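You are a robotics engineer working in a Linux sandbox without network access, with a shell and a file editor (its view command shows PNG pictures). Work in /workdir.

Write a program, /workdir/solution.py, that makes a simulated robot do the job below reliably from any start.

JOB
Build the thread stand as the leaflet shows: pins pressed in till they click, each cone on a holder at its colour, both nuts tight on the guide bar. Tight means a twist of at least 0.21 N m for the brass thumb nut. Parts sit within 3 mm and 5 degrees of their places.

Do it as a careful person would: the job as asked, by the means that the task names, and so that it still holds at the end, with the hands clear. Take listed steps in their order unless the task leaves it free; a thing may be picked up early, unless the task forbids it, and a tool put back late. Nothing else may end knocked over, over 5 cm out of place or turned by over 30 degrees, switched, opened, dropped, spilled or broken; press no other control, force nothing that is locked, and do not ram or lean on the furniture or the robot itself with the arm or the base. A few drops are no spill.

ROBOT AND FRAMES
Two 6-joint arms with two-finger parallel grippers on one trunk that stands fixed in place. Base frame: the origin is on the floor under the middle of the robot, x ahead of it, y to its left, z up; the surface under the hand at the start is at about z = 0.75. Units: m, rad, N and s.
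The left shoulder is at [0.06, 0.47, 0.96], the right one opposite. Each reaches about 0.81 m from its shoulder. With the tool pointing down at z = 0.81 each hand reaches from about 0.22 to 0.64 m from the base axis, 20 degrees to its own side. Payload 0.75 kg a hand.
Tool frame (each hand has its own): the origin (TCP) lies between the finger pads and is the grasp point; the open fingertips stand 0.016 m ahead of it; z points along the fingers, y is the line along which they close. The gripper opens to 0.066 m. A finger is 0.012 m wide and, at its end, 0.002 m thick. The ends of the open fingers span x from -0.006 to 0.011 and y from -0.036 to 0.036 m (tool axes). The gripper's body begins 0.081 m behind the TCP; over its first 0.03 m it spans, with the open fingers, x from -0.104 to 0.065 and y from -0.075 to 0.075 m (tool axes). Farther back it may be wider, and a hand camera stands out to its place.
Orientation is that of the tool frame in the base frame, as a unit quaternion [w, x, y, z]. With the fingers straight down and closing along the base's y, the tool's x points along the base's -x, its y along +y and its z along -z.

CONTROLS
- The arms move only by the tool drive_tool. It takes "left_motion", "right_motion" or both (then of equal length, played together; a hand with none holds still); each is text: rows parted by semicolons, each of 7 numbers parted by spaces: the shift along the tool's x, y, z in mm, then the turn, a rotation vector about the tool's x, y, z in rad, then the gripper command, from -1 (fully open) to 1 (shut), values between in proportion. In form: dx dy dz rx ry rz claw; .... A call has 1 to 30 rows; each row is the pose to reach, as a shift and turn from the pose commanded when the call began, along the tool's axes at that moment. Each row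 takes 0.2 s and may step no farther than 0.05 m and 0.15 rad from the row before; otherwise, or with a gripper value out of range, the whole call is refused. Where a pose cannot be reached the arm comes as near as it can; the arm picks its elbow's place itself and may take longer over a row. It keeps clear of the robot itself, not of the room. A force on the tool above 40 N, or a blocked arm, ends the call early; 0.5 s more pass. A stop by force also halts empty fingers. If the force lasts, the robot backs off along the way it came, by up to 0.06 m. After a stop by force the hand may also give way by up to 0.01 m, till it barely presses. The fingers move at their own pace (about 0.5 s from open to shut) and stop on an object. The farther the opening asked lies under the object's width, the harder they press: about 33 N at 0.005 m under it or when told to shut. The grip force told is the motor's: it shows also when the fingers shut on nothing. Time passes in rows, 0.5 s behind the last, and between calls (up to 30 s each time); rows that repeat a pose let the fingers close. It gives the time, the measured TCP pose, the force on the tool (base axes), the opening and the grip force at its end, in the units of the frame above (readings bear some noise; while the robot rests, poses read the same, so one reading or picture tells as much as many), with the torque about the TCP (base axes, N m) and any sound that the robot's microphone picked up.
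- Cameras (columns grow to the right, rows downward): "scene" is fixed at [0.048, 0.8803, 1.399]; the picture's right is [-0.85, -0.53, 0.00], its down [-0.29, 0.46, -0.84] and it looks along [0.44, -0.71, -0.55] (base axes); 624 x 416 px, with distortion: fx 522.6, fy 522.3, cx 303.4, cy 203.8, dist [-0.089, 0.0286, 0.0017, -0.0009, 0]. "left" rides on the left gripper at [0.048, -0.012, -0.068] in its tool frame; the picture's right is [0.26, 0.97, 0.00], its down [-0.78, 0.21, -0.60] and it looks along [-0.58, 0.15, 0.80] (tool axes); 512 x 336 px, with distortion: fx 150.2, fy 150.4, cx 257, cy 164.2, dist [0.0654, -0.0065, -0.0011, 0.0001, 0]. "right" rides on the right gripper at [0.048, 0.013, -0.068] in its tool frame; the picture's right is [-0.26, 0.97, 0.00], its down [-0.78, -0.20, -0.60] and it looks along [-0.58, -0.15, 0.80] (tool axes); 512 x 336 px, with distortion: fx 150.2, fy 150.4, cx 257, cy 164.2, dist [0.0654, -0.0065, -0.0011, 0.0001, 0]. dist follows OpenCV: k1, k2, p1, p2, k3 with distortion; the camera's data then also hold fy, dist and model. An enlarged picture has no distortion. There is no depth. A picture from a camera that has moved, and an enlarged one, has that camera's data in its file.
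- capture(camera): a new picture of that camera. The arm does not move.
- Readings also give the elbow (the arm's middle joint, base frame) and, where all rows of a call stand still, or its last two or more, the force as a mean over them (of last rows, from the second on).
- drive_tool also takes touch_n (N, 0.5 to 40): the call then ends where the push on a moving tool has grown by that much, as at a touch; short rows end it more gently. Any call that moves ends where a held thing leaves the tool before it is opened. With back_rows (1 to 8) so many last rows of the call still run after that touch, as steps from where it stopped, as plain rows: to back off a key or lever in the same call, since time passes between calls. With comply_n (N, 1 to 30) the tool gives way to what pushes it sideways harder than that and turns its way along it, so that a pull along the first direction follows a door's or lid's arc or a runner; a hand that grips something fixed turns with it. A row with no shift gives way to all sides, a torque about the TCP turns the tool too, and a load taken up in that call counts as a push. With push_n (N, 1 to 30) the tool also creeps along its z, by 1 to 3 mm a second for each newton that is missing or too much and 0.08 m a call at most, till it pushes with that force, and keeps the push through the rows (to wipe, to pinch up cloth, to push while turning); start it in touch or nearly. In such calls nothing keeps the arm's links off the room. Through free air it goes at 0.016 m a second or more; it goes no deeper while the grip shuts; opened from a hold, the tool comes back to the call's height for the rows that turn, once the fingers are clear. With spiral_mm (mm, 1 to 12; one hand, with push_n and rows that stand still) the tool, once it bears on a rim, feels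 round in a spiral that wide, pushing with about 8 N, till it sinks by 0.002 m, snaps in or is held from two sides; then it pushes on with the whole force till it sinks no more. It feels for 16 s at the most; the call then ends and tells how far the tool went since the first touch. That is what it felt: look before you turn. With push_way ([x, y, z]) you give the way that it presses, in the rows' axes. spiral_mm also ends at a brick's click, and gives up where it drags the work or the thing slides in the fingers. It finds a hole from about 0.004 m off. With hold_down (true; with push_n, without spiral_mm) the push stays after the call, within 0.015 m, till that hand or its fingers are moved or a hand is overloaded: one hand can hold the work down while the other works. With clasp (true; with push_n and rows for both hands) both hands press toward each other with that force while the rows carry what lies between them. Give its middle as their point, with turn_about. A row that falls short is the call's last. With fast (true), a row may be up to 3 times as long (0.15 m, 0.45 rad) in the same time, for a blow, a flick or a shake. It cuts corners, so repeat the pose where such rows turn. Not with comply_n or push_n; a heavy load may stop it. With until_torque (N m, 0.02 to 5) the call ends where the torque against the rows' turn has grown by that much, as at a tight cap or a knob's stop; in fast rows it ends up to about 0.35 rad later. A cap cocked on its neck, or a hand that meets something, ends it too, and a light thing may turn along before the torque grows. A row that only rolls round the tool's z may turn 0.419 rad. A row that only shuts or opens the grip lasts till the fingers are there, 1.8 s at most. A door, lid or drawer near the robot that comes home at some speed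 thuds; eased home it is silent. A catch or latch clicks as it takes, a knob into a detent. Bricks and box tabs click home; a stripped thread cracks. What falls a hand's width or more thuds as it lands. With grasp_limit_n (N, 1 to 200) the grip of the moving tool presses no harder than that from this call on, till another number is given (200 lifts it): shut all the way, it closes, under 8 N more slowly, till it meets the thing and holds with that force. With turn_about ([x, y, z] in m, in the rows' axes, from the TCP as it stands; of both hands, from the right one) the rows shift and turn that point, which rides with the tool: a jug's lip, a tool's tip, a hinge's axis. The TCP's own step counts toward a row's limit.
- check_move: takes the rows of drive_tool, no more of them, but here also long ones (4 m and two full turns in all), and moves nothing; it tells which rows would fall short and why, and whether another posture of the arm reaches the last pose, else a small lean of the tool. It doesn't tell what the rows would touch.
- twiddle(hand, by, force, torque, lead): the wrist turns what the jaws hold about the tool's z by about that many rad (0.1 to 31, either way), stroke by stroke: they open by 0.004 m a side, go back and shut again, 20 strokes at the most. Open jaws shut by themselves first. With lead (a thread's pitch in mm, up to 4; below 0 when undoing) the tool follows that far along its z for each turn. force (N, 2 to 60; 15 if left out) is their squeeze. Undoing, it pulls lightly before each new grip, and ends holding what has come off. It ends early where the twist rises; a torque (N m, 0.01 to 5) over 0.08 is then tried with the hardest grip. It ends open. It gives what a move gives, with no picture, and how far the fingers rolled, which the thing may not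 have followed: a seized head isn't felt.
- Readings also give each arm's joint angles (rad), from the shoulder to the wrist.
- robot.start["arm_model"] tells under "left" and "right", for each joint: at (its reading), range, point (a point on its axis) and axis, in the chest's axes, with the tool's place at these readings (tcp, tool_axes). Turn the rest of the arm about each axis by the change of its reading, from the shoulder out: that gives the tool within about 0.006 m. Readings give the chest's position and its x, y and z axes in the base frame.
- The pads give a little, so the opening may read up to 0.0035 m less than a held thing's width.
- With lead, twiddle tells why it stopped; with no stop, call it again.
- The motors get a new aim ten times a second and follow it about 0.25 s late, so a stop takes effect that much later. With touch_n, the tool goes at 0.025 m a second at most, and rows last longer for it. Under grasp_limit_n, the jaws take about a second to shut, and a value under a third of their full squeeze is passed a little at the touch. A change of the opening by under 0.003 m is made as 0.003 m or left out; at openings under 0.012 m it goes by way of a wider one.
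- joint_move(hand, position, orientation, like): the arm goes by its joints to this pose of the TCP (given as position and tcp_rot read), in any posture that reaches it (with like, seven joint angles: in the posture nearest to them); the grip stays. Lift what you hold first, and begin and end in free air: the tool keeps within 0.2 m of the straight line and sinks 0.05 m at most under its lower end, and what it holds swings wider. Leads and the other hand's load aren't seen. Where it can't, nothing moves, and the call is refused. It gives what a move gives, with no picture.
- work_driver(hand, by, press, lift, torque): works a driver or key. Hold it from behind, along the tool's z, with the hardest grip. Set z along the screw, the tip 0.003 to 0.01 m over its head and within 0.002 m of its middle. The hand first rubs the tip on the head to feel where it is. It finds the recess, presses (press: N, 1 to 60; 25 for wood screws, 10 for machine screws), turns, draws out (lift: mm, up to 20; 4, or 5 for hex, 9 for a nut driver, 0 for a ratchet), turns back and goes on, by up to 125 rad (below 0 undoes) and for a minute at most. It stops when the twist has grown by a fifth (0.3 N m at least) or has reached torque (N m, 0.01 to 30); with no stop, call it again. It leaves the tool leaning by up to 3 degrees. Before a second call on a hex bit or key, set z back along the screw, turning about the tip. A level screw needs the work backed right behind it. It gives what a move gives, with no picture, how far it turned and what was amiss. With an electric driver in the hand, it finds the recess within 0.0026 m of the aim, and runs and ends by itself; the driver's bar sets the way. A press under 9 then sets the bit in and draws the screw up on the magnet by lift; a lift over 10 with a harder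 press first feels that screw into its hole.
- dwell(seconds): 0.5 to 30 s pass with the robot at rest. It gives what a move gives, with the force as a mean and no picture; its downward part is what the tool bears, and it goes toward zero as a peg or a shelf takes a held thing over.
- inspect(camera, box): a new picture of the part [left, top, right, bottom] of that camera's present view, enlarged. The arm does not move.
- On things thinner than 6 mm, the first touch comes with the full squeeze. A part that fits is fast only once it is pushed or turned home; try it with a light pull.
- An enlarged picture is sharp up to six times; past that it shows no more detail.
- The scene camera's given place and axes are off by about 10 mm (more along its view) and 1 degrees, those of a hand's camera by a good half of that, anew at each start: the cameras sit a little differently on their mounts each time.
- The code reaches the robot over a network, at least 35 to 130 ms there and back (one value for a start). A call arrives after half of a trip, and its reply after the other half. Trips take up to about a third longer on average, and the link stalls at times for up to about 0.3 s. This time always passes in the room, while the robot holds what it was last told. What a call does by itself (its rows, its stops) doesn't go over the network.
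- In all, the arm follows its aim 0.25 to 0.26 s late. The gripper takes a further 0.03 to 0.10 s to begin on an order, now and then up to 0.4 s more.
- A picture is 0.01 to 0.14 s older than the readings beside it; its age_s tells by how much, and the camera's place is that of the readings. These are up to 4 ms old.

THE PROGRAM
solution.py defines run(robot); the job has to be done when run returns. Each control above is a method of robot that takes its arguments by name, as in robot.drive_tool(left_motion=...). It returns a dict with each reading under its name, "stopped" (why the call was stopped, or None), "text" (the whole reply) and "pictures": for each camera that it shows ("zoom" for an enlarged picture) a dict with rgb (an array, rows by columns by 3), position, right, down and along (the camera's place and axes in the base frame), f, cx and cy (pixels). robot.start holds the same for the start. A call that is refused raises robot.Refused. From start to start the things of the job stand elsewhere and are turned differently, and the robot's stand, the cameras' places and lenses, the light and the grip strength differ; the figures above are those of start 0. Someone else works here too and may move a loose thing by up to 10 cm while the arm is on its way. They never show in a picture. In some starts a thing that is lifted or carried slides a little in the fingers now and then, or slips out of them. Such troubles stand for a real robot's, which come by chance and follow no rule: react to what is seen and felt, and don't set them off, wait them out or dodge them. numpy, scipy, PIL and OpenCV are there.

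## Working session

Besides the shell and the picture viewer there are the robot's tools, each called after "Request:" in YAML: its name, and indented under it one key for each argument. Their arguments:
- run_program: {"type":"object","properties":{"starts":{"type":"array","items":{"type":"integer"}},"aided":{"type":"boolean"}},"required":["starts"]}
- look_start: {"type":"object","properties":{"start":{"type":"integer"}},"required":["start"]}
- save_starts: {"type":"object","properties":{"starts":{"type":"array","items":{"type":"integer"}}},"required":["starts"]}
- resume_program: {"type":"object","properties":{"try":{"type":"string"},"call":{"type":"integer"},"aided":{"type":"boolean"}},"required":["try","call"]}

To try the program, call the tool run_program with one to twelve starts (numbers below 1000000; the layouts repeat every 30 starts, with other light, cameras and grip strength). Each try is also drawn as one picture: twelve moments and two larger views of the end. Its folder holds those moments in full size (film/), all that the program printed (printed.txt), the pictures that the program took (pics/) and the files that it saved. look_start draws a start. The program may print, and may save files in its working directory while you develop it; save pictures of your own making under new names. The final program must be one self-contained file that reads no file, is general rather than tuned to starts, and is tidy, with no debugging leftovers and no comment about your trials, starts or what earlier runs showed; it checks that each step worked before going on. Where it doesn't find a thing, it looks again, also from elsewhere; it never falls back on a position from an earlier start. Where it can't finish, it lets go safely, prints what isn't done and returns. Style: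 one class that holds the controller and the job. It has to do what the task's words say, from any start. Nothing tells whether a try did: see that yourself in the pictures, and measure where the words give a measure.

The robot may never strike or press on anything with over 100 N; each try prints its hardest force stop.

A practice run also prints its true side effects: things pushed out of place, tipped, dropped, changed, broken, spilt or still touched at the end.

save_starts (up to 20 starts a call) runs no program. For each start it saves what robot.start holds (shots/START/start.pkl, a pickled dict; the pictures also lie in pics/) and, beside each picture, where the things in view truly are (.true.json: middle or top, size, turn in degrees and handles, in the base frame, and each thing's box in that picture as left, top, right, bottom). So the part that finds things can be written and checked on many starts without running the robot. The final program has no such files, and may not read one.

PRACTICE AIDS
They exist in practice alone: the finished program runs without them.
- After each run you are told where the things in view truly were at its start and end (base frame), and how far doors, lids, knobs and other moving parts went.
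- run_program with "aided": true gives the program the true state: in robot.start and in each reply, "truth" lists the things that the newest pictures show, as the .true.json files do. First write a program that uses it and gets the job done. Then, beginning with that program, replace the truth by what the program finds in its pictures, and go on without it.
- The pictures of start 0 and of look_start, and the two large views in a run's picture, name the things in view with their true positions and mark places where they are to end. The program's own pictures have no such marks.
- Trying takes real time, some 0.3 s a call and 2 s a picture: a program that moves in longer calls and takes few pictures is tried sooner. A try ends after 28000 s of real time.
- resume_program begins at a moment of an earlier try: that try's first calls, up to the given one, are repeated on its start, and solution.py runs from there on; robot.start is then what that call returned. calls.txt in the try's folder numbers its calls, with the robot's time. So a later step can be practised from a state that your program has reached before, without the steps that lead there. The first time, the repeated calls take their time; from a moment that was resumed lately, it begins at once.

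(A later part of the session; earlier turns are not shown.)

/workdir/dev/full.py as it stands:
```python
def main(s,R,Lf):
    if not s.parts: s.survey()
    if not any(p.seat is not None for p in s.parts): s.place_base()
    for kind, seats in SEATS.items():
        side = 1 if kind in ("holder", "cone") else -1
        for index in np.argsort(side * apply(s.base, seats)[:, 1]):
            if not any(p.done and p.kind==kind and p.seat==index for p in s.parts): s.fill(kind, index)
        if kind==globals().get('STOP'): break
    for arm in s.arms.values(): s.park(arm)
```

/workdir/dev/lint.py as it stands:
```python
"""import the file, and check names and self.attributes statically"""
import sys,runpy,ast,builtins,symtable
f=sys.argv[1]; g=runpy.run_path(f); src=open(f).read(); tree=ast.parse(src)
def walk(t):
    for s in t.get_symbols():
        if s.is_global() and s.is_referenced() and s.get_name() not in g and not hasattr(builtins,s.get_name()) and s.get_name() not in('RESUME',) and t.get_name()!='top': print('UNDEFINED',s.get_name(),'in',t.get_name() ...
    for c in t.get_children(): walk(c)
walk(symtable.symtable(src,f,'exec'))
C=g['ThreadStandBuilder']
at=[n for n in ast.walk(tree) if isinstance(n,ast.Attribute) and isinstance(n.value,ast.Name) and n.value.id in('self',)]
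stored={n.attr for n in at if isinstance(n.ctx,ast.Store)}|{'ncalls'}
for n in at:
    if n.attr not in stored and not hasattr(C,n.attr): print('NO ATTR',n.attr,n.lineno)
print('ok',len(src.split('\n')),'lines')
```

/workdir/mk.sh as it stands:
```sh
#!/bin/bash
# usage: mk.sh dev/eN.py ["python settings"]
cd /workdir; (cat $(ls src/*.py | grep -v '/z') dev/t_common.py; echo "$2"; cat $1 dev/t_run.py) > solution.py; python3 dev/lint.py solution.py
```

```bash
cd /workdir && cat src/a3_space.py src/a4_maps.py
```

```text
# -------------------------------------------------------------------- room to move in

def column(radius, low, high, top_radius=None):
    """Balls (x, y, z, radius) that fill a column about the z axis, from mm."""
    top_radius = radius if top_radius is None else top_radius
    count = int(np.ceil((high - low) / radius)) + 1
    z, size = np.linspace(low, high, count), np.linspace(radius, top_radius, count)
    return np.c_[0 * z, 0 * z, z, size] / 1000


def moved_balls(matrix, balls):
    return np.c_[apply(matrix, balls[:, :3]), balls[:, 3]]


BALLS = {
    "pin": column(6.5, 6, 75),
    "holder": np.vstack([column(19, 19, 27), np.c_[ring_edge((0, 0, 0.004), 0.026, 16)[:, :3], np.full(16, 0.004)]]),
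    "cone": np.vstack([column(27, 24, 90, 18), np.c_[ring_edge((0, 0, 0.008), 0.02, 10)[:, :3], np.full(10, 0.008)]]),
    "mast": np.vstack([column(9.5, 9, 180), column(4, 190, 203)]),
    "bar": np.array([[x, y, 0.004, 0.007] for x in np.linspace(-0.144, 0.144, 25) for y in (-0.006, 0.006)]),
    "nut": np.array([[0, 0, 0.006, 0.012]]),
    "socket": column(18, 20, 42),
}


def gripper_boxes(gap):
    """Boxes (low corner, high corner) that enclose the gripper, in the tool's frame."""
    boxes = [(-104, -75, -111, 65, 75, -81), (-104, -50, -215, 45, 50, -111), (30, -30, -100, 65, 30, -67)]
    for low, high, half, thick in ((2, 16, 8, 7), (-12, 2, 11, 13), (-32, -12, 16, 25), (-81, -32, 24, 40)):
        inner, outer = gap * 500, gap * 500 + thick
        boxes += [(-half, inner, low, half, outer, high), (-half, -outer, low, half, -inner, high)]
    return np.array(boxes).reshape(-1, 2, 3) / 1000


def tips_height(tools, gap):
    """How high above the table the lower of the fingertips stands, at each pose of the tool."""
    up = tools[..., 2, :]
    return up[..., 3] + 0.016 * up[..., 2] - 0.007 * np.abs(up[..., 0]) - (gap / 2 + 0.003) * np.abs(up[..., 1]) - TABLE


def box_distance(points, low, high):
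    beyond = np.maximum(low - points, points - high)
    return np.linalg.norm(np.maximum(beyond, 0), axis=-1) + np.minimum(beyond.max(-1), 0)


def slab(place, low, high):
    """A block that stands on the table, from its corners in mm in the frame of place."""
    return SimpleNamespace(place=place, low=np.array([*low, -100]) / 1000, high=np.array(high) / 1000)


ROBOT_BODY = [slab(pose(), (-300, -600), (160, 600, 828)), slab(pose(), (-50, -570), (145, -370, 875)),
              slab(pose(), (-50, 370), (145, 570, 875))]


def slab_distance(slabs, points):
    distance = points[..., 2] - TABLE
    for block in slabs:
        distance = np.minimum(distance, box_distance(apply(inverse(block.place), points), block.low, block.high))
    return distance


def tool_angles(tool):
    """Yaw, pitch and roll of a tool; with no roll as for hand_rotation."""
    yaw, pitch, roll = Rotation.from_matrix(tool[:3, :3] @ DOWN).as_euler("ZYX")
    return np.array([yaw, -pitch, roll])


def eased(count):
    """Shares of a way, one a row, that start and end gently."""
    t = np.arange(1, count + 1) / count
    return t - 0.7 * np.sin(2 * np.pi * t) / (2 * np.pi)


def grasp_poses(kind):
    """The tool's poses on a part, by hold and by turn about its axis, and what each hold costs.

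    The turns come once more for each of the kind's ROLLS.
    """
    holds = np.array(HOLDS[kind] + SHIFTS.get(kind, []), float)
    spins = np.arange(KINDS[kind].spins) * 2 * np.pi / KINDS[kind].spins
    tips = pose(place=(0, 0, 0.009))
    rolls = [tips @ pose(rotation([np.radians(roll), 0, 0])) @ inverse(tips) for roll in (0, *ROLLS.get(kind, ()))]
    poses = [[pose(hand_rotation(spin, np.radians(lean)), UP * height / 1000) @ roll for roll in rolls for spin in spins]
             for height, lean in holds]
    return np.array(poses), np.minimum(np.abs(holds[:, 1] - holds[0, 1]) / 26, 1.7) ** 2


GRASPS = {kind: grasp_poses(kind) for kind in KINDS}


def in_the_way(eyes, points, balls):
    """Which of the lines from eyes to points a ball stands in."""
    sight, depth = unit(points - eyes), np.linalg.norm(points - eyes, axis=-1)
    towards = balls[:, :3] - eyes[..., None, :]
    along = (sight[..., None, :] * towards).sum(-1)
    miss = (towards ** 2).sum(-1) - along ** 2
    return ((miss < balls[:, 3] ** 2) & (along > 0) & (along < depth[..., None] - balls[:, 3])).any(-1)


def spots_on(places, points):
    """Where points of the base lie on the table, for each of its places (x, y, yaw)."""
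    spots = (places[:, :1] + 1j * places[:, 1:2]) + np.exp(1j * places[:, 2:]) * (points[:, 0] + 1j * points[:, 1])
    return np.stack([spots.real, spots.imag], -1)


# -------------------------------------------------------------------- colours, and the table from above

# Log ratios of red and of blue to green, against white.
TINTS = {"red": (1.05, 0.06), "yellow": (0.12, -0.95), "green": (-0.8, -0.45), "blue": (-0.44, 0.6),
         "cloth": (0.17, 0.56), "wood": (0.16, -0.27), "grey": (-0.02, 0.03)}
THREADS = ("red", "yellow", "green", "blue")

CELL = 0.004
GRID = np.stack(np.meshgrid(np.arange(0.1, 0.8, CELL), np.arange(-0.76, 0.76, CELL), indexing="ij"), -1)

# What flat things look like from above: colour, weight, middle and half sizes of a patch in mm.
BASE_PATCHES = [("white", 4.5, 0, 0, 155, 67), ("white", -4, 0, 0, 171, 83)]
BASE_PATCHES += [(colour, 0.5, *mark[:2] * 1000, 20, 7) for colour, mark in zip(THREADS, MARKS)]
BOARD_PATCHES = [("wood", 5.2, -1, 57, 154, 80), ("wood", -5, -1, 57, 170, 96), ("grey", 0.5, 0, 0, 150, 12)]
LEAFLET_PATCHES = [("white", 1, 30, 0, 30, 210), ("grey", 0.8, 30, 0, 30, 210), ("cloth", -1, 30, 0, 30, 210),
                   ("white", -1, -12, 0, 12, 210), ("cloth", 0.5, -12, 0, 12, 210), ("cloth", 0.4, 15, -235, 15, 20)]

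# Where the parts on the right-hand board are delivered, in mm in the board's frame.
DELIVERED = {"pin": [(x, 106, 10) for x in (-131, -86, -41, 4)], "mast": [(65, 106, 8), (129, 106, 8)],
             "bar": [(0, 0, 18)], "nut": [(-45, 53, 8), (15, 53, 8)]}

# The tilts from upright, in degrees, at which a part may rest.
RESTS = {"cone": (0, 96.7, 53), "holder": (0, 110, 180), "nut": (0, 90, 180), "pin": (90,), "mast": (0, 90),
         "bar": (0,)}


def tint(rgb):
    level = np.log(rgb + 6)
    return level[..., [0, 2]] - level[..., [1]]


def colour_mask(view, name):
    """The pixels of a view that have one of the TINTS, or are white."""
    if not hasattr(view, "colours"):
        smooth = cv2.GaussianBlur(view.rgb, (0, 0), 0.8)
        apart = cdist((tint(smooth) - tint(view.white)).reshape(-1, 2), list(TINTS.values()))
        names = np.array([*TINTS, "white"])
        nearest = apart.argmin(1).reshape(smooth.shape[:2])
        nearest[(names[nearest] == "grey") & (smooth.mean(2) > 0.68 * view.white.mean())] = len(TINTS)
        view.colours = {name: (nearest == k).astype(np.float32) for k, name in enumerate(names)}
    return view.colours[name]


def colour_at(views, name, points):
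    """For each view and point: how far the point shows a colour, nan where it is not seen."""
    flat, shares = points.reshape(-1, 3), []
    for view in views:
        seen, share = unhidden(view, flat, ()), np.full(len(flat), np.nan)
        share[seen] = ndimage.map_coordinates(colour_mask(view, name), project(view, flat[seen])[:, ::-1].T, order=1)
        shares.append(share.reshape(points.shape[:-1]))
    return np.array(shares)


def seen_mean(shares, axis=0, unseen=0.0):
    count = np.isfinite(shares).sum(axis)
    return np.where(count > 0, np.nansum(shares, axis) / np.maximum(count, 1), unseen)


def level_grid(z):
    return np.dstack([GRID, np.full(GRID.shape[:2], z)])


def least_room(room, places, outline):
    """For each place (x, y, yaw) of an outline, the least that a map of the GRID holds along it."""
    cells = (spots_on(places, outline) - GRID[0, 0]) / CELL
    return ndimage.map_coordinates(room, np.moveaxis(cells, -1, 0), order=1).min(1) - CELL / 2


def match_flat(views, patches, z, yaws):
    """Where a flat thing at the level z matches the views best: the score, and its pose on the table."""
    maps = {name: seen_mean(colour_at(views, name, level_grid(z))).astype(np.float32)
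            for name in {patch[0] for patch in patches}}
    half = max(int((np.hypot(abs(x) + dx, abs(y) + dy)) / 1000 / CELL) for _, _, x, y, dx, dy in patches) + 1
    window = (np.indices((2 * half + 1,) * 2).transpose(1, 2, 0) - half) * CELL * 1000
    best = -np.inf, None
    for yaw in yaws:
        local, kernels = window @ rotation(UP * yaw)[:2, :2], dict.fromkeys(maps, 0)
        for name, weight, *box in patches:
            cover = np.clip((box[2:] - np.abs(local - box[:2])) / (CELL * 1000) + 0.5, 0, 1).prod(2)
            kernels[name] = kernels[name] + weight * cover / cover.sum()
        score = sum(cv2.filter2D(maps[name], -1, kernels[name].astype(np.float32), borderType=cv2.BORDER_CONSTANT)
                    for name in maps)
        if score.max() > best[0]:
            best = score.max(), flat_pose(*GRID.reshape(-1, 2)[score.argmax()], yaw)
    return best


def resting(kind, tilt, yaw, middle=(0, 0), level=TABLE):
    """The pose of a part on a level, with its top tilted towards yaw and its middle over a point."""
    shape, rot = SHAPES[kind], rotation(UP * yaw) @ rotation([0, np.radians(tilt), 0])
    return pose(rot, [*(middle - rot[:2, 2] * shape.height / 2), level - (shape.grid @ rot[2]).min()])


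def middle_of(kind, place):
    return apply(place, UP * SHAPES[kind].height / 2)


def outline_scores(views, kind, colour, middles, axes):
    """How well a colour fills the outline of a part, and no more, for each of its middles and axes."""
    shape = SHAPES[kind]
    z = np.linspace(0.15, 0.85, 4) * shape.height
    radius, spine = np.interp(z, shape.z, shape.half_x)[:, None], axes[:, None] * (z - shape.height / 2)[:, None]
    total, weights = 0, 0.5
    for view in views:
        sight = middles - view.pose[:3, 3]
        side = unit(np.cross(axes, sight))[:, None]
        along, facing = np.cross(unit(sight), side[:, 0])[:, None], np.abs((unit(sight) * axes).sum(1))[:, None, None]
        ends = [[-1], [1]] * (axes[:, None] * shape.height / 2 + along * (facing * radius[[0, -1]] + 0.007))
        points = [spine + side * offset for offset in (0.65 * radius, -0.65 * radius, radius + 0.007, -radius - 0.007)]
        shares = colour_at([view], colour, middles[:, None] + np.hstack([*points, ends]))[0]
        weight = np.isfinite(shares).mean(1) ** 4 * (0.35 / np.linalg.norm(sight, axis=1)) ** 2
        total = total + weight * (seen_mean(shares[:, :8], 1) - seen_mean(shares[:, 8:], 1))
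        weights = weights + weight
    return total / weights


def search_part(views, kind, colour, zone):
    """Scores and poses at which a part may rest within a zone of the GRID, the best first."""
    middles, places = [], []
    for tilt in RESTS[kind]:
        turns = [resting(kind, tilt, yaw, level=TABLE + 0.004) for yaw in np.arange(16 if tilt % 180 else 1) * np.pi / 8]
        spots = level_grid(middle_of(kind, turns[0])[2])[zone & (np.indices(zone.shape).sum(0) % 2 == 0)]
        shares = seen_mean(colour_at(views, colour, spots))
        for spot in spots[np.argsort(-shares)[:min((shares > 0.4).sum(), 2000 if len(turns) == 1 else 250)]]:
            middles += [spot] * len(turns)
            places += [shifted(turn, spot * [1, 1, 0]) for turn in turns]
    if not places:
        return []
    scores = outline_scores(views, kind, colour, np.array(middles), np.array(places)[:, :3, 2])
    return [(scores[k], places[k]) for k in np.argsort(-scores) if scores[k] > 0.2]


def settled(kind, place):
    """A fitted pose without the turns that the part's shape or its rest on a level leaves no room for."""
    axis = place[:3, 2]
    if tilt_of(place) < 0.05:
        return flat_pose(*place[:2, 3], heading(place) if KINDS[kind].spins < 24 else 0, place[2, 3])
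    if KINDS[kind].spins < 24:
        return place
    return pose(rotation(UP * np.arctan2(axis[1], axis[0])) @ rotation([0, tilt_of(place), 0]), place[:3, 3])
```

```bash
cd /workdir && cat src/a2_shapes.py src/e_base.py
```

```text
# -------------------------------------------------------------------- shapes of the parts

def make_shape(profile, rings=(), spacing=0.004):
    """A solid from its sections (z, half width, squareness[, half length]) in mm, foot first.

    rings are circles (x, z, radius, facing up or down) on its flat faces.
    """
    table = np.array([(*row, row[1])[:4] if len(row) > 2 else (*row, 0, row[1]) for row in profile], float)
    z, half_y, square, half_x = (table * [0.001, 0.001, 1, 0.001]).T
    angle = np.arange(32) * np.pi / 16
    circle = np.c_[np.cos(angle), np.sin(angle)]
    outline = np.where(square[:, None, None] > 0, circle / np.abs(circle).max(1)[:, None], circle)
    grid = np.dstack([outline * np.c_[half_x, half_y][:, None], np.tile(z[:, None], 32)])
    ahead = np.roll(grid, -1, 1)
    faces = unit(np.cross(ahead[:-1] - grid[1:], ahead[1:] - grid[:-1]))
    capped = np.concatenate([np.tile(-UP, (1, 32, 1)), faces, np.tile(UP, (1, 32, 1))])
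    segments = np.vstack([np.dstack([grid, ahead, capped[:-1], capped[1:]]).reshape(-1, 12),
                          np.dstack([grid[:-1], grid[1:], np.roll(faces, 1, 1), faces]).reshape(-1, 12)])
    edges = []
    for a, b, one, other in segments.reshape(-1, 4, 3):
        count = int(np.ceil(np.linalg.norm(b - a) / spacing))
        if count and one @ other < 0.9999:
            edge = line_edge(a, b, count, 0.5 / count)
            edges.append(np.c_[edge, np.tile(np.r_[one, other, np.linalg.norm(b - a) / count], (count, 1))])
    for x, height, radius, facing in rings:
        edge = ring_edge(np.array([x, 0, height]) / 1000, radius / 1000, 24)
        edges.append(np.c_[edge, np.tile(np.r_[facing * UP, -facing * UP * 1e-3, radius / 3800], (24, 1))])
    return SimpleNamespace(z=z + 1e-7 * np.arange(len(z)), half_x=half_x, half_y=half_y, square=square,
                           height=z[-1], edges=np.vstack(edges), grid=grid)


def inside(shape, points, skin):
    """Whether points, in the shape's frame, lie deeper in it than skin."""
    x, y, z = np.moveaxis(points, -1, 0)
    deep = np.ones(z.shape, bool)
    for level in (z - skin, z + skin):
        u = np.abs(x) / np.maximum(np.interp(level, shape.z, shape.half_x, 0, 0) - skin, 1e-9)
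        v = np.abs(y) / np.maximum(np.interp(level, shape.z, shape.half_y, 0, 0) - skin, 1e-9)
        deep &= np.where(np.interp(level, shape.z, shape.square) > 0.5, np.maximum(u, v), np.hypot(u, v)) < 1
    return deep


def visible_edges(shape, place, eye):
    """The outlines and sharp edges of a shape at a place as seen from eye, and the length of each."""
    edges = shape.edges
    sight = unit(apply(inverse(place), eye) - edges[:, :3])
    one, other = (sight * edges[:, 6:9]).sum(1) > 0, (sight * edges[:, 9:12]).sum(1) > 0
    sharp = (edges[:, 6:9] * edges[:, 9:12]).sum(1) < 0.78
    painted = np.linalg.norm(edges[:, 9:12], axis=1) < 0.5
    keep = np.where(painted, one, (one != other) | (sharp & one))
    edges, sight = edges[keep], sight[keep]
    steps = np.geomspace(0.0006, 0.12, 30)
    clear = ~inside(shape, edges[:, None, :3] + sight[:, None] * steps[:, None], 0.0002).any(1)
    return moved_edge(place, edges[clear, :6]), edges[clear, 12]


HOLDER = [(0, 30), (4, 30), (4, 19.8), (39.5, 16.6), (43, 14)]
SHAPES = {
    "pin": make_shape([(0, 2.3), (1.2, 3.5), (10, 3.5), (10, 6), (75.7, 6), (80, 4)], spacing=0.002),
    "holder": make_shape(HOLDER, [(0, 43, 6.45, 1), (0, 0, 6.45, -1)]),
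    "cone": make_shape([(0, 26.7), (9, 24.2), (11.3, 27.3), (21, 27.2), (95.8, 18.5), (95.8, 14.9), (106, 13.8)],
                       [(0, 106, 11.3, 1), (0, 0, 24, -1)]),
    "mast": make_shape([(0, 7, 1), (185.8, 7, 1), (185.8, 3), (204.5, 3), (206, 2.15)]),
    "bar": make_shape([(0, 12, 1, 150), (8, 12, 1, 150)],
                      [(x, 8, 4, 1) for x in (-135, 135)] + [(x, 8, 7, 1) for x in (-99, -33, 33, 99)], 0.008),
    "stud": make_shape([(-12, 3), (-1.5, 3), (0, 2.15)], spacing=0.001),
    "nut": make_shape([(0, 8), (5.2, 8), (7.6, 13.7), (16.4, 13.7), (17.5, 12.7)],
                      [(0, 17.5, 3.3, 1), (0, 0, 3.3, -1)], 0.002),
}

# The rubber holder squashes between the fingers, which close along its y.
HELD_SHAPES = {**SHAPES, "holder": make_shape([(1.016 * z - 0.35, 0.971 * r, 0, 1.013 * r) for z, r in HOLDER],
                                              [(0, 43.35, 6.4, 1)])}


# -------------------------------------------------------------------- fitting shapes to pictures

def finger_mask(view):
    """The pixels that the gripper's own fingers cover."""
    mask = np.zeros(view.rgb.shape[:2], np.uint8)
    outline = np.array(FINGER) / 1000
    for side in (-1, 1):
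        points = apply(view.tool, (outline + [0, view.gap / 2, 0]) * [1, side, 1])
        hull = cv2.convexHull(np.clip(project(view, points), -5000, 5000).astype(np.int32))
        cv2.fillConvexPoly(mask, hull, 1)
    return mask


def edge_distances(view):
    """For each of 8 directions, how many pixels it is to the nearest edge that runs that way."""
    if not hasattr(view, "distances"):
        smooth = cv2.GaussianBlur(view.rgb, (0, 0), 1.1)
        gx, gy = (cv2.Sobel(smooth, cv2.CV_32F, k, 1 - k) for k in (1, 0))
        xx, yy, xy = ((a * b).sum(2) for a, b in ((gx, gx), (gy, gy), (gx, gy)))
        angle, size = 0.5 * np.arctan2(2 * xy, xx - yy), 4 * np.sqrt(xx + yy)
        floor = max(np.percentile(size, 25), 6)
        edges = cv2.Canny((size * np.cos(angle)).astype(np.int16), (size * np.sin(angle)).astype(np.int16),
                          2.5 * floor, 5 * floor, L2gradient=True) > 0
        view.noise = floor / 32
        view.distances = np.array([
            cv2.distanceTransform((~(edges & (np.cos(2 * angle - k * np.pi / 4) > 0.77))).astype(np.uint8),
                                  cv2.DIST_L2, 3) for k in range(8)])
    return view.distances


def unhidden(view, points, balls):
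    """Which points a view shows, past the fingers and the balls."""
    eye, pixels = view.pose[:3, 3], project(view, points)
    if not hasattr(view, "fingers"):
        view.fingers = finger_mask(view)
    keep = in_picture(view, pixels) & (apply(inverse(view.pose), points)[:, 2] > 0.02)
    keep[keep] = view.fingers[tuple(pixels[keep, ::-1].astype(int).T)] == 0
    if len(balls):
        keep &= ~in_the_way(eye, points, balls)
    return keep


def usable_edges(view, shape, place, balls):
    """The edges of a shape that a view can show, with their weights."""
    edge, length = visible_edges(shape, place, view.pose[:3, 3])
    keep = unhidden(view, edge[:, :3], balls)
    edge, length = edge[keep], length[keep]
    ends = [project(view, edge[:, :3] + t * edge[:, 3:] * length[:, None]) for t in (0, 1)]
    return edge, np.minimum(np.linalg.norm(ends[1] - ends[0], axis=1) / 5, 1)


def fit_base(view, guess, frame, spread, reaches, balls=()):
    """The pose of the base near guess that fits a view, and the edge points that were found."""
    light, spread, x = view.rgb.min(2), np.array(spread, float), np.zeros(6)

    def placed(x):
        return frame @ from_twist(x * spread) @ inverse(frame) @ guess

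    for reach in reaches:
        edge = BASE_EDGES[unhidden(view, apply(placed(x), BASE_EDGES[:, :3]), balls)]
        if len(edge) < 4:
            return SimpleNamespace(pose=guess, count=0, tried=0, share=0.0)
        pixels, normals = edge_pixels(view, moved_edge(placed(x), edge))
        found, strength = find_steps(light, pixels, normals, reach)
        miss, step = ((found - pixels) * normals).sum(1), np.zeros(6)
        slope = np.stack([((project(view, apply(placed(x + d), edge[:, :3])) - pixels) * normals).sum(1) / 0.01
                          for d in 0.01 * np.eye(6)], 1)
        for width in reach * np.geomspace(1, 0.25, 7):
            trust = (strength > 6) / (1 + ((miss - slope @ step) / width) ** 2) ** 2
            step = np.linalg.solve(slope.T @ (slope * trust[:, None]) + np.eye(6), slope.T @ (trust * miss) - x)
        x = x + step
    good = (strength > 6) & (np.abs(miss - slope @ step) < 0.5 * reach)
    return SimpleNamespace(pose=placed(x), count=good.sum(), tried=len(good), share=good.mean(),
                           points=edge[good, :3], pixels=found[good], normals=normals[good])


def fit_shape(views, shape, guess, frame, spread, balls=()):
    """The pose of a shape near guess that best explains the edges in the views.

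    spread tells how far it may lie off, along and about the axes of frame. The result holds the
    pose and the share of the shape's edges that were found there.
    """
    random, spread = np.random.default_rng(0), np.array(spread, float)

    def placed(x):
        return frame @ from_twist(x * spread) @ inverse(frame) @ guess

    def linearised(x):
        rows = []
        for view in views:
            edge, weight = usable_edges(view, shape, placed(x), balls)
            pixels, normals = edge_pixels(view, edge)
            local = apply(inverse(placed(x)), edge[:, :3])
            slopes = [(project(view, apply(placed(x + d), local)) - pixels) / 0.01 for d in 0.01 * np.eye(6)]
            if len(edge):
                rows.append((view, pixels, normals, np.stack(slopes, -1), weight))
        return rows

    def refined(x, reaches):
        share = 0.0
        for reach in reaches:
            rows = []
            for view, pixels, normals, slopes, weight in linearised(x):
                found, strength = find_steps(view.rgb, pixels, normals, reach)
                rows.append((((found - pixels) * normals).sum(1), (slopes * normals[:, :, None]).sum(1), weight,
                             strength > 2.5 * view.noise))
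            if not rows:
                break
            (miss, slope, weight, strong), step = map(np.concatenate, zip(*rows)), np.zeros(6)
            for _ in range(5):
                trust = weight * strong / (1 + ((miss - slope @ step) / (0.35 * reach if reach < 4 else reach)) ** 2) ** 2
                step = np.linalg.solve(slope.T @ (slope * trust[:, None]) + np.eye(6), slope.T @ (trust * miss) - x)
            x = x + step
            share = (weight * strong * (np.abs(miss - slope @ step) < 1.2)).sum() / (weight.sum() + 1e-9)
        return SimpleNamespace(pose=placed(x), share=share)

    x, cloud = np.zeros(6), random.normal(size=(2400, 6)) * 1.2
    for shrink in 0.6 ** np.arange(7):
        cost, total = np.zeros(len(cloud)), 1e-9
        for view, pixels, normals, slopes, weight in linearised(x):
            maps = edge_distances(view)
            way = np.round(np.arctan2(normals[:, 1], normals[:, 0]) * 8 / np.pi).astype(int) % 8
            alike = np.abs(normals @ normals.T) > 0.85
            weight = weight / (alike @ weight + 1) ** 0.6
            pick = np.argsort(random.random(len(weight)) / (weight + 1e-9))[:130]
            weight, way = weight * weight.sum() / (weight[pick].sum() + 1e-9), way[pick]
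            moved = (pixels[pick, :, None] + slopes[pick] @ (cloud - x).T + 0.5).astype(int)
            distance = maps[way[:, None], np.clip(moved[:, 1], 0, maps.shape[1] - 1),
                            np.clip(moved[:, 0], 0, maps.shape[2] - 1)]
            limit = np.clip(0.5 * shrink * np.sqrt((slopes ** 2).sum(2).mean()), 2.5, 14)
            cost += weight[pick] @ np.minimum(distance / limit, 1)
            total += weight[pick].sum()
        best = cloud[np.argsort(cost / total + 0.004 * (cloud ** 2).sum(1))[:40]]
        x = best[0]
        cloud = np.vstack([best, best[random.integers(0, 40, 900)] + 0.3 * shrink * random.normal(size=(900, 6))
                           + 0.3 * (best[random.integers(0, 40, 900)] - best[random.integers(0, 40, 900)])])

    near = refined(x, (3, 2, 2))
    wide = refined(x, (12, 8, 5, 3, 2, 2)) if near.share < 0.85 else near
    return wide if wide.share > near.share + 0.04 else near

    # ---------------------------------------------------------------- moving the base within easy reach

    def strain(self, places):
        """How hard the arms have to stretch to build on the base at each of some places (x, y, yaw)."""
        holes, sockets = spots_on(places, HOLES), spots_on(places, SOCKETS)

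        def reaching(spots, easy, width):
            near = (np.maximum(0.255 - spots[..., 0], 0) / 0.02) ** 2
            return [near + (np.maximum(np.linalg.norm(spots - arm.points[1, :2], axis=-1) - easy, 0) / width) ** 2
                    for arm in self.arms.values()]

        total = reaching(sockets.mean(1), 0.53, 0.035)[1]
        for spots, easy, width in ((holes, 0.58, 0.04), (sockets, 0.57, 0.03)):
            left, right = reaching(spots, easy, width)
            total += np.minimum(right, 3 + (left + right).min(1, keepdims=True) + left).sum(1)
        left, right = reaching(holes, 0.57, 0.04)
        total += 2 * np.minimum(left, 1.5 + right).sum(1)
        left, right = reaching(sockets, 0.49, 0.02)
        return total + np.minimum(right, 1 + left).sum(1)

    def best_station(self):
        """The best place for the base that it can be drawn to over the bare table."""
        here, room = np.array([*self.base[:2, 3], heading(self.base)]), self.table_room(["base"])
        outline = box_edge((0, 0, 0), PLATE, (12, 6), margin=0)[:, :3]
        places = np.array([here, *product(np.arange(0.26, 0.47, 0.01), np.arange(-0.16, 0.22, 0.01),
                                          here[2] + np.radians(np.arange(-90, 91, 7.5)))])
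        cost = self.strain(places) + 1.5 * (places - here)[:, 2] ** 2 + 3 * np.linalg.norm((places - here)[:, :2], axis=1)
        cost[1:] += 1 if len(self.stations) == 1 else 3
        cost[1:] += (np.maximum(0.022 - least_room(room, places[1:], outline), 0) / 0.008) ** 2
        cost[1:][spots_on(places[1:], outline)[..., 0].min(1) < 0.19] = np.inf
        for t in np.linspace(0.1, 1, 10):
            wanted = min(least_room(room, here[None], outline)[0] - 0.003 + 0.012 * t, 0.008)
            cost[1:][least_room(room, here + t * (places[1:] - here), outline) < wanted] = np.inf
        for k in np.argsort(cost)[:300:4]:
            holds = None if k == 0 else self.socket_holds(flat_pose(*places[k]))
            if k == 0 or holds is not None:
                return flat_pose(*places[k]), holds
        return self.base, None

    def spine(self, arm, tools):
        """For each pose of the tool, points along the middle of the hand and the forearm."""
        _, elbow, wrist = self.posture(arm, tools)
        body = [tools[:, :3] @ (x, 0, z, 1) for x, z in product((-0.06, 0.02), (-0.11, -0.16))]
        return np.stack(body + [wrist + (elbow - wrist) * t for t in np.linspace(0, 1, 6)], 1)

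    def socket_holds(self, goal):
        """For each arm a hold on a socket that serves all the way of the base to goal, or None."""
        grasps, effort = GRASPS["socket"]
        balls, kind, arms = self.balls(["base"]), KINDS["socket"], list(self.arms.values())
        holds = np.vstack([pose(place=socket) @ grasps.reshape(-1, 4, 4) for socket in SOCKETS])
        way = np.array([blend(self.base, goal, t) @ holds for t in np.linspace(0, 1, 5)])
        pull = (way[-1] - way[0])[:, :3, 3]
        effort = np.tile(np.repeat(effort, kind.spins), 2) + 20 * np.abs(np.cross(way[2, :, :3, 1], pull)[:, 2])
        left, right = (self.tool_costs(arm, way.reshape(-1, 4, 4), kind.opening, balls, kind.rise).reshape(5, -1).max(0)
                       + effort for arm in arms)
        costs = left[:, None] + right
        for tools in way:
            apart = cdist(*(self.spine(arm, tools).reshape(-1, 3) for arm in arms))
            apart = apart.reshape(len(holds), -1, len(holds), len(apart) // len(holds)).min((1, 3))
            costs += (np.maximum(0.16 - apart, 0) / 0.02) ** 2
        costs[cdist(holds[:, :3, 3], holds[:, :3, 3]) < 0.1] = np.inf
        while costs.min() < 16:
            chosen = np.unravel_index(costs.argmin(), costs.shape)
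            for side, (arm, hold) in enumerate(zip(arms, chosen)):
                if not all(self.clear_of_robot(arm, tool, kind.opening) for tool in way[[0, -1], hold]):
                    np.moveaxis(costs, side, 0)[hold] = np.inf
                    break
            else:
                return holds[list(chosen)]
        return None

    def drag_base(self, goal, holds):
        """Draws the base over the table by both sockets."""
        arms, kind = list(self.arms.values()), KINDS["socket"]
        for arm, hold in zip(arms, holds):
            arm.opening = kind.opening
            self.travel(arm, self.hover(arm, self.base @ hold, SAFE_HEIGHT + 0.018), alone=arm is arms[0])
            self.review(self.see_base(arm, apply(self.base, hold[:3, 3])))
            self.move(arm, self.hover(arm, self.base @ hold, TABLE + 0.095))
            self.see_base(arm, apply(self.base, hold[:3, 3]))
            self.move(arm, self.hover(arm, self.base @ hold, TABLE + 0.075), self.base @ hold, step=0.01)
            self.grip(arm, 0)
            if not self.grips(arm, "socket"):
                raise Setback("the fingers have missed a socket of the base")
        self.base_lost = True
        way = self.line(flattened(self.base), shifted(goal, 0.005 * unit((goal - flattened(self.base))[:3, 3])), 0.012)
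        self.play(arms, [self.lead(arm, [place @ hold for place in way]) for arm, hold in zip(arms, holds)])
        self.set_base(goal)
        for arm in arms:
            self.let_go(arm, kind.opening, 0.08)

    def find_base(self):
        """Finds the base anew with both cameras."""
        moved = True
        for arm in reversed(self.arms.values()):
            seen = 0
            for outlook in ((0.3, 0.25, 0.94), (-0.7, 0.45, 0.92), (1.2, 0.2, 1.0), (-0.2, 0.1, 1.04), (0.6, 0.5, 1.08)):
                if seen < 2 and self.sight_base(self.look_at(arm, self.base[:2, 3], *outlook), moved):
                    seen, moved = seen + 1, False
        if moved:
            raise Unfinished("the base is not to be found")
        self.base_lost = False

    def place_base(self):
        """Brings the base to where both arms can build on it."""
        for _ in range(6):
            try:
                if self.base_lost:
                    self.find_base()
                goal, holds = self.best_station()
                if holds is None:
                    return
                self.drag_base(goal, holds)
            except Setback:
                self.recover()
                with suppress(Setback):
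                    self.park(self.arms["right"])
```

```bash
cd /workdir && cat src/b_arm.py dev/t_common.py dev/off.py; cat sumlog.sh; cat runs/053_start134/cp/index | head -3; grep ADVANCE runs/053_start148/log.txt | tail -8
```

```text
class ThreadStandBuilder:
    """The controller of both arms, and the job."""

    def __init__(self, robot):
        self.robot = robot
        self.reading = robot.start
        self.arms = {hand: self.new_arm(hand) for hand in HANDS}
        self.base, self.base_lost = None, False
        self.parts, self.fixtures = [], []
        self.sightings, self.stations = [], []
        self.free = self.zone = None
        self.clicked = False

    # ---------------------------------------------------------------- kinematics

    def new_arm(self, hand):
        start = self.robot.start
        model = start["arm_model"][hand]
        chest = pose(square_up(np.array(start["chest axes"]).T), start["chest position"])
        tool = chest @ pose(square_up(np.array(model["tool_axes"]).T), model["tcp"])
        picture = start["pictures"][hand]
        return SimpleNamespace(
            hand=hand, side=1 if hand == "left" else -1, rest_tool=tool,
            rest=np.array(model["at"])[JOINTS], limits=np.array(model["range"])[JOINTS],
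            points=apply(chest, np.array(model["point"])[JOINTS]),
            axes=unit(np.array(model["axis"])[JOINTS]) @ chest[:3, :3].T,
            nominal_mount=inverse(self.read_tool(hand)) @ self.read_camera(picture),
            mount=np.zeros(6), offsets=np.zeros(6), sense=np.zeros(6), aim=None, opening=OPEN,
            white=np.full(3, np.percentile(picture["rgb"].min(2), 97)), held=None, in_hand=None, parked=False)

    def read_tool(self, hand):
        w, x, y, z = self.reading[hand + "_tcp_rot"]
        return pose(Rotation.from_quat([x, y, z, w]).as_matrix(), self.reading[hand + "_position"])

    @staticmethod
    def read_camera(picture):
        axes = np.array([picture["right"], picture["down"], picture["along"]]).T
        return pose(square_up(axes), picture["position"])

    @staticmethod
    def chain(arm, angles):
        """The tool's pose at these joint angles, with a point on each joint's axis, and the axes."""
        rot, place, points, axes = np.eye(3), np.zeros(3), [], []
        for point, axis, turn in zip(arm.points, arm.axes, angles - arm.rest):
            points.append(rot @ point + place)
            axes.append(rot @ axis)
            rot = rot @ rotation(axis * turn)
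            place = points[-1] - rot @ point
        return pose(rot, place) @ arm.rest_tool, np.array(points), np.array(axes)

    def solve(self, arm, target, angles):
        """The joint angles near the given ones that put the tool at target, or None."""
        for _ in range(30):
            tool, points, axes = self.chain(arm, angles)
            error = np.r_[target[:3, 3] - tool[:3, 3], rotvec(target[:3, :3] @ tool[:3, :3].T)]
            if np.abs(error).max() < 2e-6:
                return angles
            jacobian = np.c_[np.cross(axes, tool[:3, 3] - points), axes].T
            step = np.linalg.solve(jacobian.T @ jacobian + 1e-7 * np.eye(6), jacobian.T @ error)
            angles = angles + step * min(1.0, 0.5 / np.abs(step).max())
        return None

    def nearest(self, arm, target, angles):
        """The motors' angles near the given ones that bring the tool as near to target as their ranges let them."""
        low, high = np.maximum(arm.limits[:, 0] + 0.06, [-4, -4, 0.45, -4, -4, -4]), arm.limits[:, 1] - 0.06
        solved = self.solve(arm, target, angles + arm.offsets)
        if solved is not None and ((solved - arm.offsets > low) & (solved - arm.offsets < high)).all():
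            return solved - arm.offsets

        def misses(x):
            return to_twist(inverse(target) @ self.chain(arm, x + arm.offsets)[0]) * [1, 1, 1, 0.03, 0.03, 0.03]

        fit = least_squares(misses, np.clip(angles, low, high), bounds=(low, high))
        if np.linalg.norm(fit.fun) > 0.02:
            raise Setback(f"the {arm.hand} arm does not reach {np.round(target[:3, 3], 3)}")
        return fit.x

    def motor_angles(self, arm, tool=None):
        """The motors' angles, finer than they are read, from a read pose of the tool."""
        coarse = np.array(self.reading[arm.hand + "_joint angles"])[JOINTS]
        fine = self.solve(arm, self.read_tool(arm.hand) if tool is None else tool, coarse)
        return coarse if fine is None else fine

    def tool(self, arm):
        """Where the tool truly is."""
        return self.chain(arm, self.motor_angles(arm) + arm.offsets)[0]

    def lag(self, arm, angles, sense, push=0.0):
        """How far the joints rest from their aims after moving in the given senses, pushing down so hard."""
        tool, points, axes = self.chain(arm, angles)
        weights = [(7.85, (points[1] + points[2]) / 2, 2), (7.85, (points[2] + points[4]) / 2, 3),
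                   (8.83, apply(tool, (0.005, 0, -0.11)), 6), (-push, tool[:3, 3], 6)]
        torque = np.zeros(6)
        for weight, centre, joints in weights:
            torque[:joints] += (axes * np.cross(centre - points, -weight * UP)).sum(1)[:joints]
        return SAG * torque - sense * (FRICTION + LOAD_FRICTION * np.abs(torque))

    # ---------------------------------------------------------------- motion

    def call(self, control, **arguments):
        reply = getattr(self.robot, control)(**arguments)
        if "left_position" in reply:
            self.reading = reply
            self.clicked |= "snap" in reply["text"]
        return reply

    def gap(self, arm):
        return self.reading[arm.hand + "_finger_gap"]

    def grips(self, arm, kind):
        return 0.55 * KINDS[kind].width < self.gap(arm) < KINDS[kind].width + 0.011

    def force(self, arm):
        return np.array(self.reading.get(arm.hand + "_mean force") or self.reading[arm.hand + "_ft_force"])

    @staticmethod
    def rows(arm, twists, gap=None):
        claw = 1 - 2 * (arm.opening if gap is None else gap) / OPEN
        text = "; ".join(" ".join(f"{value:.5f}" for value in (*(row[:3] * 1000), *row[3:], claw)) for row in twists)
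        return {arm.hand + "_motion": text}

    def guess_aim(self, arm):
        """Estimates the pose that is commanded from where the joints have come to rest."""
        angles = self.motor_angles(arm)
        arm.aim = self.chain(arm, angles - self.lag(arm, angles, arm.sense))[0]

    def lead(self, arm, path, pushes=None):
        """The poses to command for a path of true poses, leading each joint by its sag and friction."""
        if arm.aim is None:
            self.guess_aim(arm)
        angles, sense, steps = self.motor_angles(arm), arm.sense, []
        for target, push in zip(path, np.zeros(len(path)) if pushes is None else pushes):
            step = self.nearest(arm, target, angles) - angles
            sense = np.clip(sense + step / 0.001, -1, 1)
            angles = angles + step
            steps.append(self.chain(arm, angles - self.lag(arm, angles, sense, push))[0])
        arm.sense = sense
        return steps

    def play(self, arms, aims, **options):
        """Commands a list of poses to each of the arms, in step."""
        queue = list(zip(*aims))
        while queue:
            rows = [np.zeros((len(arms), 6))]
            while queue and len(rows) <= 30:
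                row = np.array([to_twist(inverse(arm.aim) @ aim) for arm, aim in zip(arms, queue[0])])
                if len(rows) > 1 and np.linalg.norm(row[:, 3:], axis=1).max() > 2.8:
                    break
                parts = np.ceil((np.linalg.norm((row - rows[-1]).reshape(-1, 2, 3), axis=2) / [0.049, 0.145]).max())
                rows.append(rows[-1] + (row - rows[-1]) / max(parts, 1))
                if parts <= 1:
                    queue.pop(0)
            motions = {}
            for arm, twists in zip(arms, np.swapaxes(rows[1:], 0, 1)):
                motions.update(self.rows(arm, twists))
                arm.aim = arm.aim @ from_twist(twists[-1])
            reply = self.call("drive_tool", **motions, **options)
            if reply["stopped"] or "out of reach" in reply["text"]:
                for arm in arms:
                    arm.aim = None
                raise Setback(f"a move was cut short: {reply['stopped'] or 'out of reach'}")
            for arm in arms:
                if arm.held is not None and not self.grips(arm, arm.held.kind):
                    raise Setback(f"the {arm.held.kind} has slipped from the fingers")

    def follow(self, arm, path, pushes=None, **options):
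        """Drives through true poses, one a row."""
        self.play([arm], [self.lead(arm, path, pushes)], **options)

    def line(self, start, target, step):
        turn = np.linalg.norm(rotvec(inverse(start) @ target))
        count = int(np.ceil(max(np.linalg.norm(target[:3, 3] - start[:3, 3]) / step, turn / 0.1) - 1e-3))
        return [blend(start, target, t) for t in eased(count + (count > 1))]

    def move(self, arm, *targets, step=0.035, **options):
        """Straight lines through the targets."""
        path = [self.tool(arm)]
        for target in targets:
            path += self.line(path[-1], target, step)
        self.follow(arm, path[1:] or path, **options)
        self.note_rest(arm)

    def note_rest(self, arm):
        """After a move through free air, draws the tracked aim towards what the joints show."""
        if self.force(arm)[2] > 7:
            return
        tracked = arm.aim
        self.guess_aim(arm)
        far = np.abs(to_twist(inverse(tracked) @ arm.aim) / [1, 1, 1, 3, 3, 3]).max() > 0.008
        arm.aim = blend(tracked, arm.aim, 1.0 if far else 0.3)

    def grip(self, arm, gap, force=200):
        """Opens or shuts the fingers to a gap, pressing no harder than force."""
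        arm.opening = gap
        self.call("drive_tool", **self.rows(arm, [np.zeros(6)] * 3), grasp_limit_n=force)

    def wound(self, arm):
        """How far the last joint is turned about the tool's z."""
        return -arm.side * self.motor_angles(arm)[5]

    def roll(self, arm, turn, **options):
        """Turns the last joint alone. Returns whether the turn was stopped."""
        if arm.aim is None:
            self.guess_aim(arm)
        twists = np.linspace(np.zeros(6), [0, 0, 0, 0, 0, turn], int(abs(turn) / 0.4) + 2)[1:]
        reply = self.call("drive_tool", **self.rows(arm, twists), **options)
        arm.aim = self.read_tool(arm.hand) if reply["stopped"] else arm.aim @ from_twist(twists[-1])
        if "out of reach" in reply["text"]:
            arm.aim = None
            raise Setback("the hand cannot turn here")
        return bool(reply["stopped"])

    # ---------------------------------------------------------------- pictures

    def camera(self, arm, angles, offsets=None, mount=None):
        offsets, mount = (arm.offsets, arm.mount) if offsets is None else (offsets, mount)
        return self.chain(arm, angles + offsets)[0] @ from_twist(mount) @ arm.nominal_mount

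    def view_of(self, arm, picture, angles, gap):
        """A picture of a hand's camera with its lens and its true pose."""
        return SimpleNamespace(
            picture=picture, rgb=picture["rgb"].astype(np.float32), f=picture["f"], fy=picture.get("fy", picture["f"]),
            cx=picture["cx"], cy=picture["cy"], dist=np.array(picture.get("dist", np.zeros(5)), float),
            angles=angles, pose=self.camera(arm, angles), tool=self.chain(arm, angles + arm.offsets)[0],
            gap=gap, arm=arm, white=arm.white)

    def lens(self, arm):
        """A hand's camera as it stands now, without taking a picture."""
        return self.view_of(arm, self.robot.start["pictures"][arm.hand], self.motor_angles(arm), self.gap(arm))

    def view(self, arm, box=None):
        """Takes a picture, or an enlarged one of a box in it."""
        if box is None:
            picture = self.robot.capture(camera=arm.hand)["pictures"][arm.hand]
        else:
            picture = self.robot.inspect(camera=arm.hand, box=[int(v) for v in box])["pictures"]["zoom"]
        angles = self.motor_angles(arm, self.read_camera(picture) @ inverse(arm.nominal_mount))
        return self.view_of(arm, picture, angles, self.gap(arm))

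    def zoom(self, arm, points, margin=0.006):
        """A picture enlarged as far as it can be to show the points."""
        lens = self.lens(arm)
        size = np.array(lens.rgb.shape[1::-1], float)
        border = lens.f * margin / np.linalg.norm(points - lens.pose[:3, 3], axis=1)[:, None]
        pixels = project(lens, points)
        low, high = np.clip((pixels - border).min(0), 0, size), np.clip((pixels + border).max(0), 0, size)
        half = size / 2 * max(((high - low) / size).max(), 1 / 6)
        if half[0] > 0.45 * size[0]:
            return self.view(arm)
        middle = np.clip((low + high) / 2, half, size - half)
        return self.view(arm, np.r_[middle - half, middle + half])
    # ---- dev only
    def log(self,*a):
        print(f"{self.reading['time']:.0f} c{self.ncalls}",*a,file=LOG,flush=True)
    def state(self,arm,msg='',ref=None):
        t=self.tool(arm); L=self.reading; h=arm.hand
        if ref is None: s=f'{_r(t[:3,3]*1000)}'
        else: s=f'err {_r((t[:3,3]-ref[:3,3])*1000)} {_r(np.degrees(rotvec(t[:3,:3]@ref[:3,:3].T)))}'
        self.log(msg,s,'F',_r(self.force(arm),0),'gap',L[h+'_finger_gap'])
    def keep(self,v,tag='',**kw):
        n=self.nkept=getattr(self,'nkept',0)+1
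        import pickle,os; os.makedirs('k',exist_ok=True)
        def cp(v):
            d={k:x for k,x in v.__dict__.items() if k not in('distances','fingers','rgb','colours','picture','arm')}
            return SimpleNamespace(**d,hand=v.arm.hand if hasattr(v,'arm') else 'scene',jpg=cv2.imencode('.jpg',v.rgb.astype(np.uint8),[1,97,cv2.IMWRITE_JPEG_SAMPLING_FACTOR,cv2.IMWRITE_JPEG_SAMPLING_FACTOR_444])[1])
        V=v if isinstance(v,list) else [v]
        pickle.dump(dict(views=[cp(u) for u in V],tag=tag,**kw),open(f'k/{n}.pkl','wb')); return n
    def scene(self,P,half=52,tag='scene'):
        st=self.robot.start['pictures']['scene']
        v=SimpleNamespace(f=st['f'],fy=st['fy'],cx=st['cx'],cy=st['cy'],dist=st['dist'],pose=self.read_camera(st))
        u=project(v,np.array(P)); u=np.clip(u,[half,half*.66],[624-half,416-half*.66])
        p=self.robot.inspect(camera='scene',box=[int(x) for x in (u[0]-half,u[1]-half*.66,u[0]+half,u[1]+half*.66)])['pictures']['zoom']
        return self.keep(SimpleNamespace(rgb=p['rgb'].astype(np.float32),f=p['f'],fy=p['f'],cx=p['cx'],cy=p['cy'],dist=np.zeros(5),pose=self.read_camera(p)),tag)
    def checkpoint(self):
        import pickle,os; os.makedirs('cp',exist_ok=True)
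        d={k:v for k,v in self.__dict__.items() if k not in('robot','reading')}
        d['sightings']=[(SimpleNamespace(**{k:x for k,x in v.__dict__.items() if k not in('distances','fingers','rgb','colours','picture')}),f,i) for v,f,i in self.sightings]
        pickle.dump(d,open(f'cp/{self.ncalls}.pkl','wb'))
        print(self.ncalls,self.reading['time'],*self.reading['left_position'],*self.reading['right_position'],file=open('cp/index','a'),flush=True)
    def of(self,kind): return [p for p in self.parts if p.kind==kind]
import sys,pickle,glob,os
sys.path.insert(0,'/workdir/dev')
src=''.join(open(f).read() for f in sorted(glob.glob('/workdir/src/*.py')) if not os.path.basename(f).startswith('z'))
exec(compile(src,'/workdir/dev/_all.py','exec')); open('/workdir/dev/_all.py','w').write(src)
from mont import mont
class Fake:
    def __init__(s,n): s.start=pickle.load(open(f'/workdir/shots/{n}/start.pkl','rb'))
def builder(n): return ThreadStandBuilder(Fake(n))
def bgr(v): return np.ascontiguousarray(v.rgb.astype(np.uint8)[:,:,::-1])
def draw(v,uv,ok=None,scale=2,im=None,col=None):
    if im is None: im=cv2.resize(bgr(v),None,fx=scale,fy=scale,interpolation=cv2.INTER_CUBIC)
    for i,q in enumerate(np.reshape(uv,(-1,2))):
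        if abs(q).max()<3000: cv2.circle(im,tuple(int(x) for x in ((q+.5)*scale-.5)*16),int(16*1.2),col or ((0,255,0) if ok is None or ok[i] else (0,0,255)),-1,cv2.LINE_AA,4)
    return im
np.set_printoptions(suppress=True,linewidth=170)
def over(v,kind,P,im=None,scale=1,col=(0,255,0),balls=()):
    if im is None: im=cv2.resize(bgr(v),None,fx=scale,fy=scale,interpolation=cv2.INTER_CUBIC)
    e,w=usable_edges(v,SHAPES[kind] if isinstance(kind,str) else kind,P,balls)
    for q in project(v,e[:,:3]): cv2.circle(im,tuple(int(x) for x in ((q+.5)*scale-.5)*16),10,col,-1,cv2.LINE_AA,4)
    return im
def rep(f):
    return f'{np.round(f.pose[:3,3]*1000,1)} ax {np.round(np.degrees(f.pose[:2,2]),1)} yaw {np.degrees(heading(f.pose)):.1f} share {f.share:.2f} n {f.count:.0f} strain {f.strain:.1f} doubt {np.round(f.doubt[:3]*1000,2)} {np.round(np.degrees(f.doubt[3:]),2)}'
def load_survey(run):
    n=int(run.split('start')[-1]); s=builder(n%30); d=pickle.load(open(run+'/survey.pkl','rb'))
    s.arms=d['arms']; s.stations=d['stations']; s.sightings=d['sightings']; s.base=s.stations[-1]
    for v in d['views']: v.rgb=v.rgb.astype(np.float32)
    return s,d['views']
def mosaic(views,z=TABLE):
    P=level_grid(z).reshape(-1,3); A=[]
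    for v in views:
        ok=unhidden(v,P,()); c=np.full((len(P),3),np.nan); u=project(v,P[ok])
        c[ok]=np.stack([ndimage.map_coordinates(v.rgb[...,k],u[:,::-1].T,order=1) for k in range(3)],1)*205/v.white; A.append(c)
    import warnings; warnings.simplefilter('ignore')
    return np.ascontiguousarray(np.nan_to_num(np.nanmedian(A,0)).clip(0,255).reshape(*GRID.shape[:2],3).astype(np.uint8)[::-1,::-1,::-1])
def gpx(p,k=1): return (int((GRID.shape[1]-1-(p[1]-GRID[0,0,1])/CELL+.5)*k),int((GRID.shape[0]-1-(p[0]-GRID[0,0,0])/CELL+.5)*k))
def load_kept(run,i):
    d=pickle.load(open(f'{run}/k/{i}.pkl','rb'))
    for v in d['views']: v.rgb=cv2.imdecode(v.jpg,1).astype(np.float32)
    return d
def load_cp(run,c):
    class F: start=pickle.load(open(f'{run}/start.pkl','rb'))
    s=ThreadStandBuilder(F); s.__dict__.update(pickle.load(open(f'{run}/cp/{c}.pkl','rb'))); s.clear_of_robot=lambda *a:True; return s
def of(s,k): return [p for p in s.parts if p.kind==k]
import json
def load_pics(run,s,count):
    views=[]; last={h:None for h in HANDS}
    for f in sorted(glob.glob(run+'/pics/*.json')):
        b=os.path.basename(f); n=int(b.split('_')[0]); hand=b.split('_')[1][:-5]
        if n==0 or hand not in HANDS: continue
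        d=json.load(open(f)); d['rgb']=cv2.imread(f[:-4]+'png')[:,:,::-1].copy(); arm=s.arms[hand]
        T=s.read_camera(d)@inverse(arm.nominal_mount); a=arm.rest.copy() if last[hand] is None else last[hand]
        for t in s.sweep(arm,s.chain(arm,a)[0],T,0.05): a=s.solve(arm,t,a)
        a=s.solve(arm,T,a); last[hand]=a; views.append(s.view_of(arm,d,a,OPEN))
        if len(views)==count: break
    return views
#!/bin/bash
grep -h '!!\|LEG\|SITS\|STATION\|BASE\|LOSE\|FIND\|TIGHT\|reply' runs/$1/log.txt | grep -v snap | sed 's/ ax \[-\?0.0 -\?0.0\]//g; s/\.[0-9]\([] ]\)/\1/g' | cut -c1-170
35 75.0 0.3733 0.4126 1.0878 0.329 -0.333 1.0403
55 128.5 0.3104 -0.0349 0.8568 0.5822 -0.0407 0.8658
723 c542 ADVANCE bar 0
754 c569 ADVANCE nut 0
780 c590 ADVANCE nut 0
1013 c770 ADVANCE nut 0
1137 c881 ADVANCE nut 0
1164 c909 ADVANCE nut 1
1183 c922 ADVANCE nut 1
1209 c943 ADVANCE nut 1
```

```bash
cd /workdir && ./mk.sh dev/full.py "STOP='pin'" && grep -c . solution.py
```

```text
ok 2170 lines
1864
```

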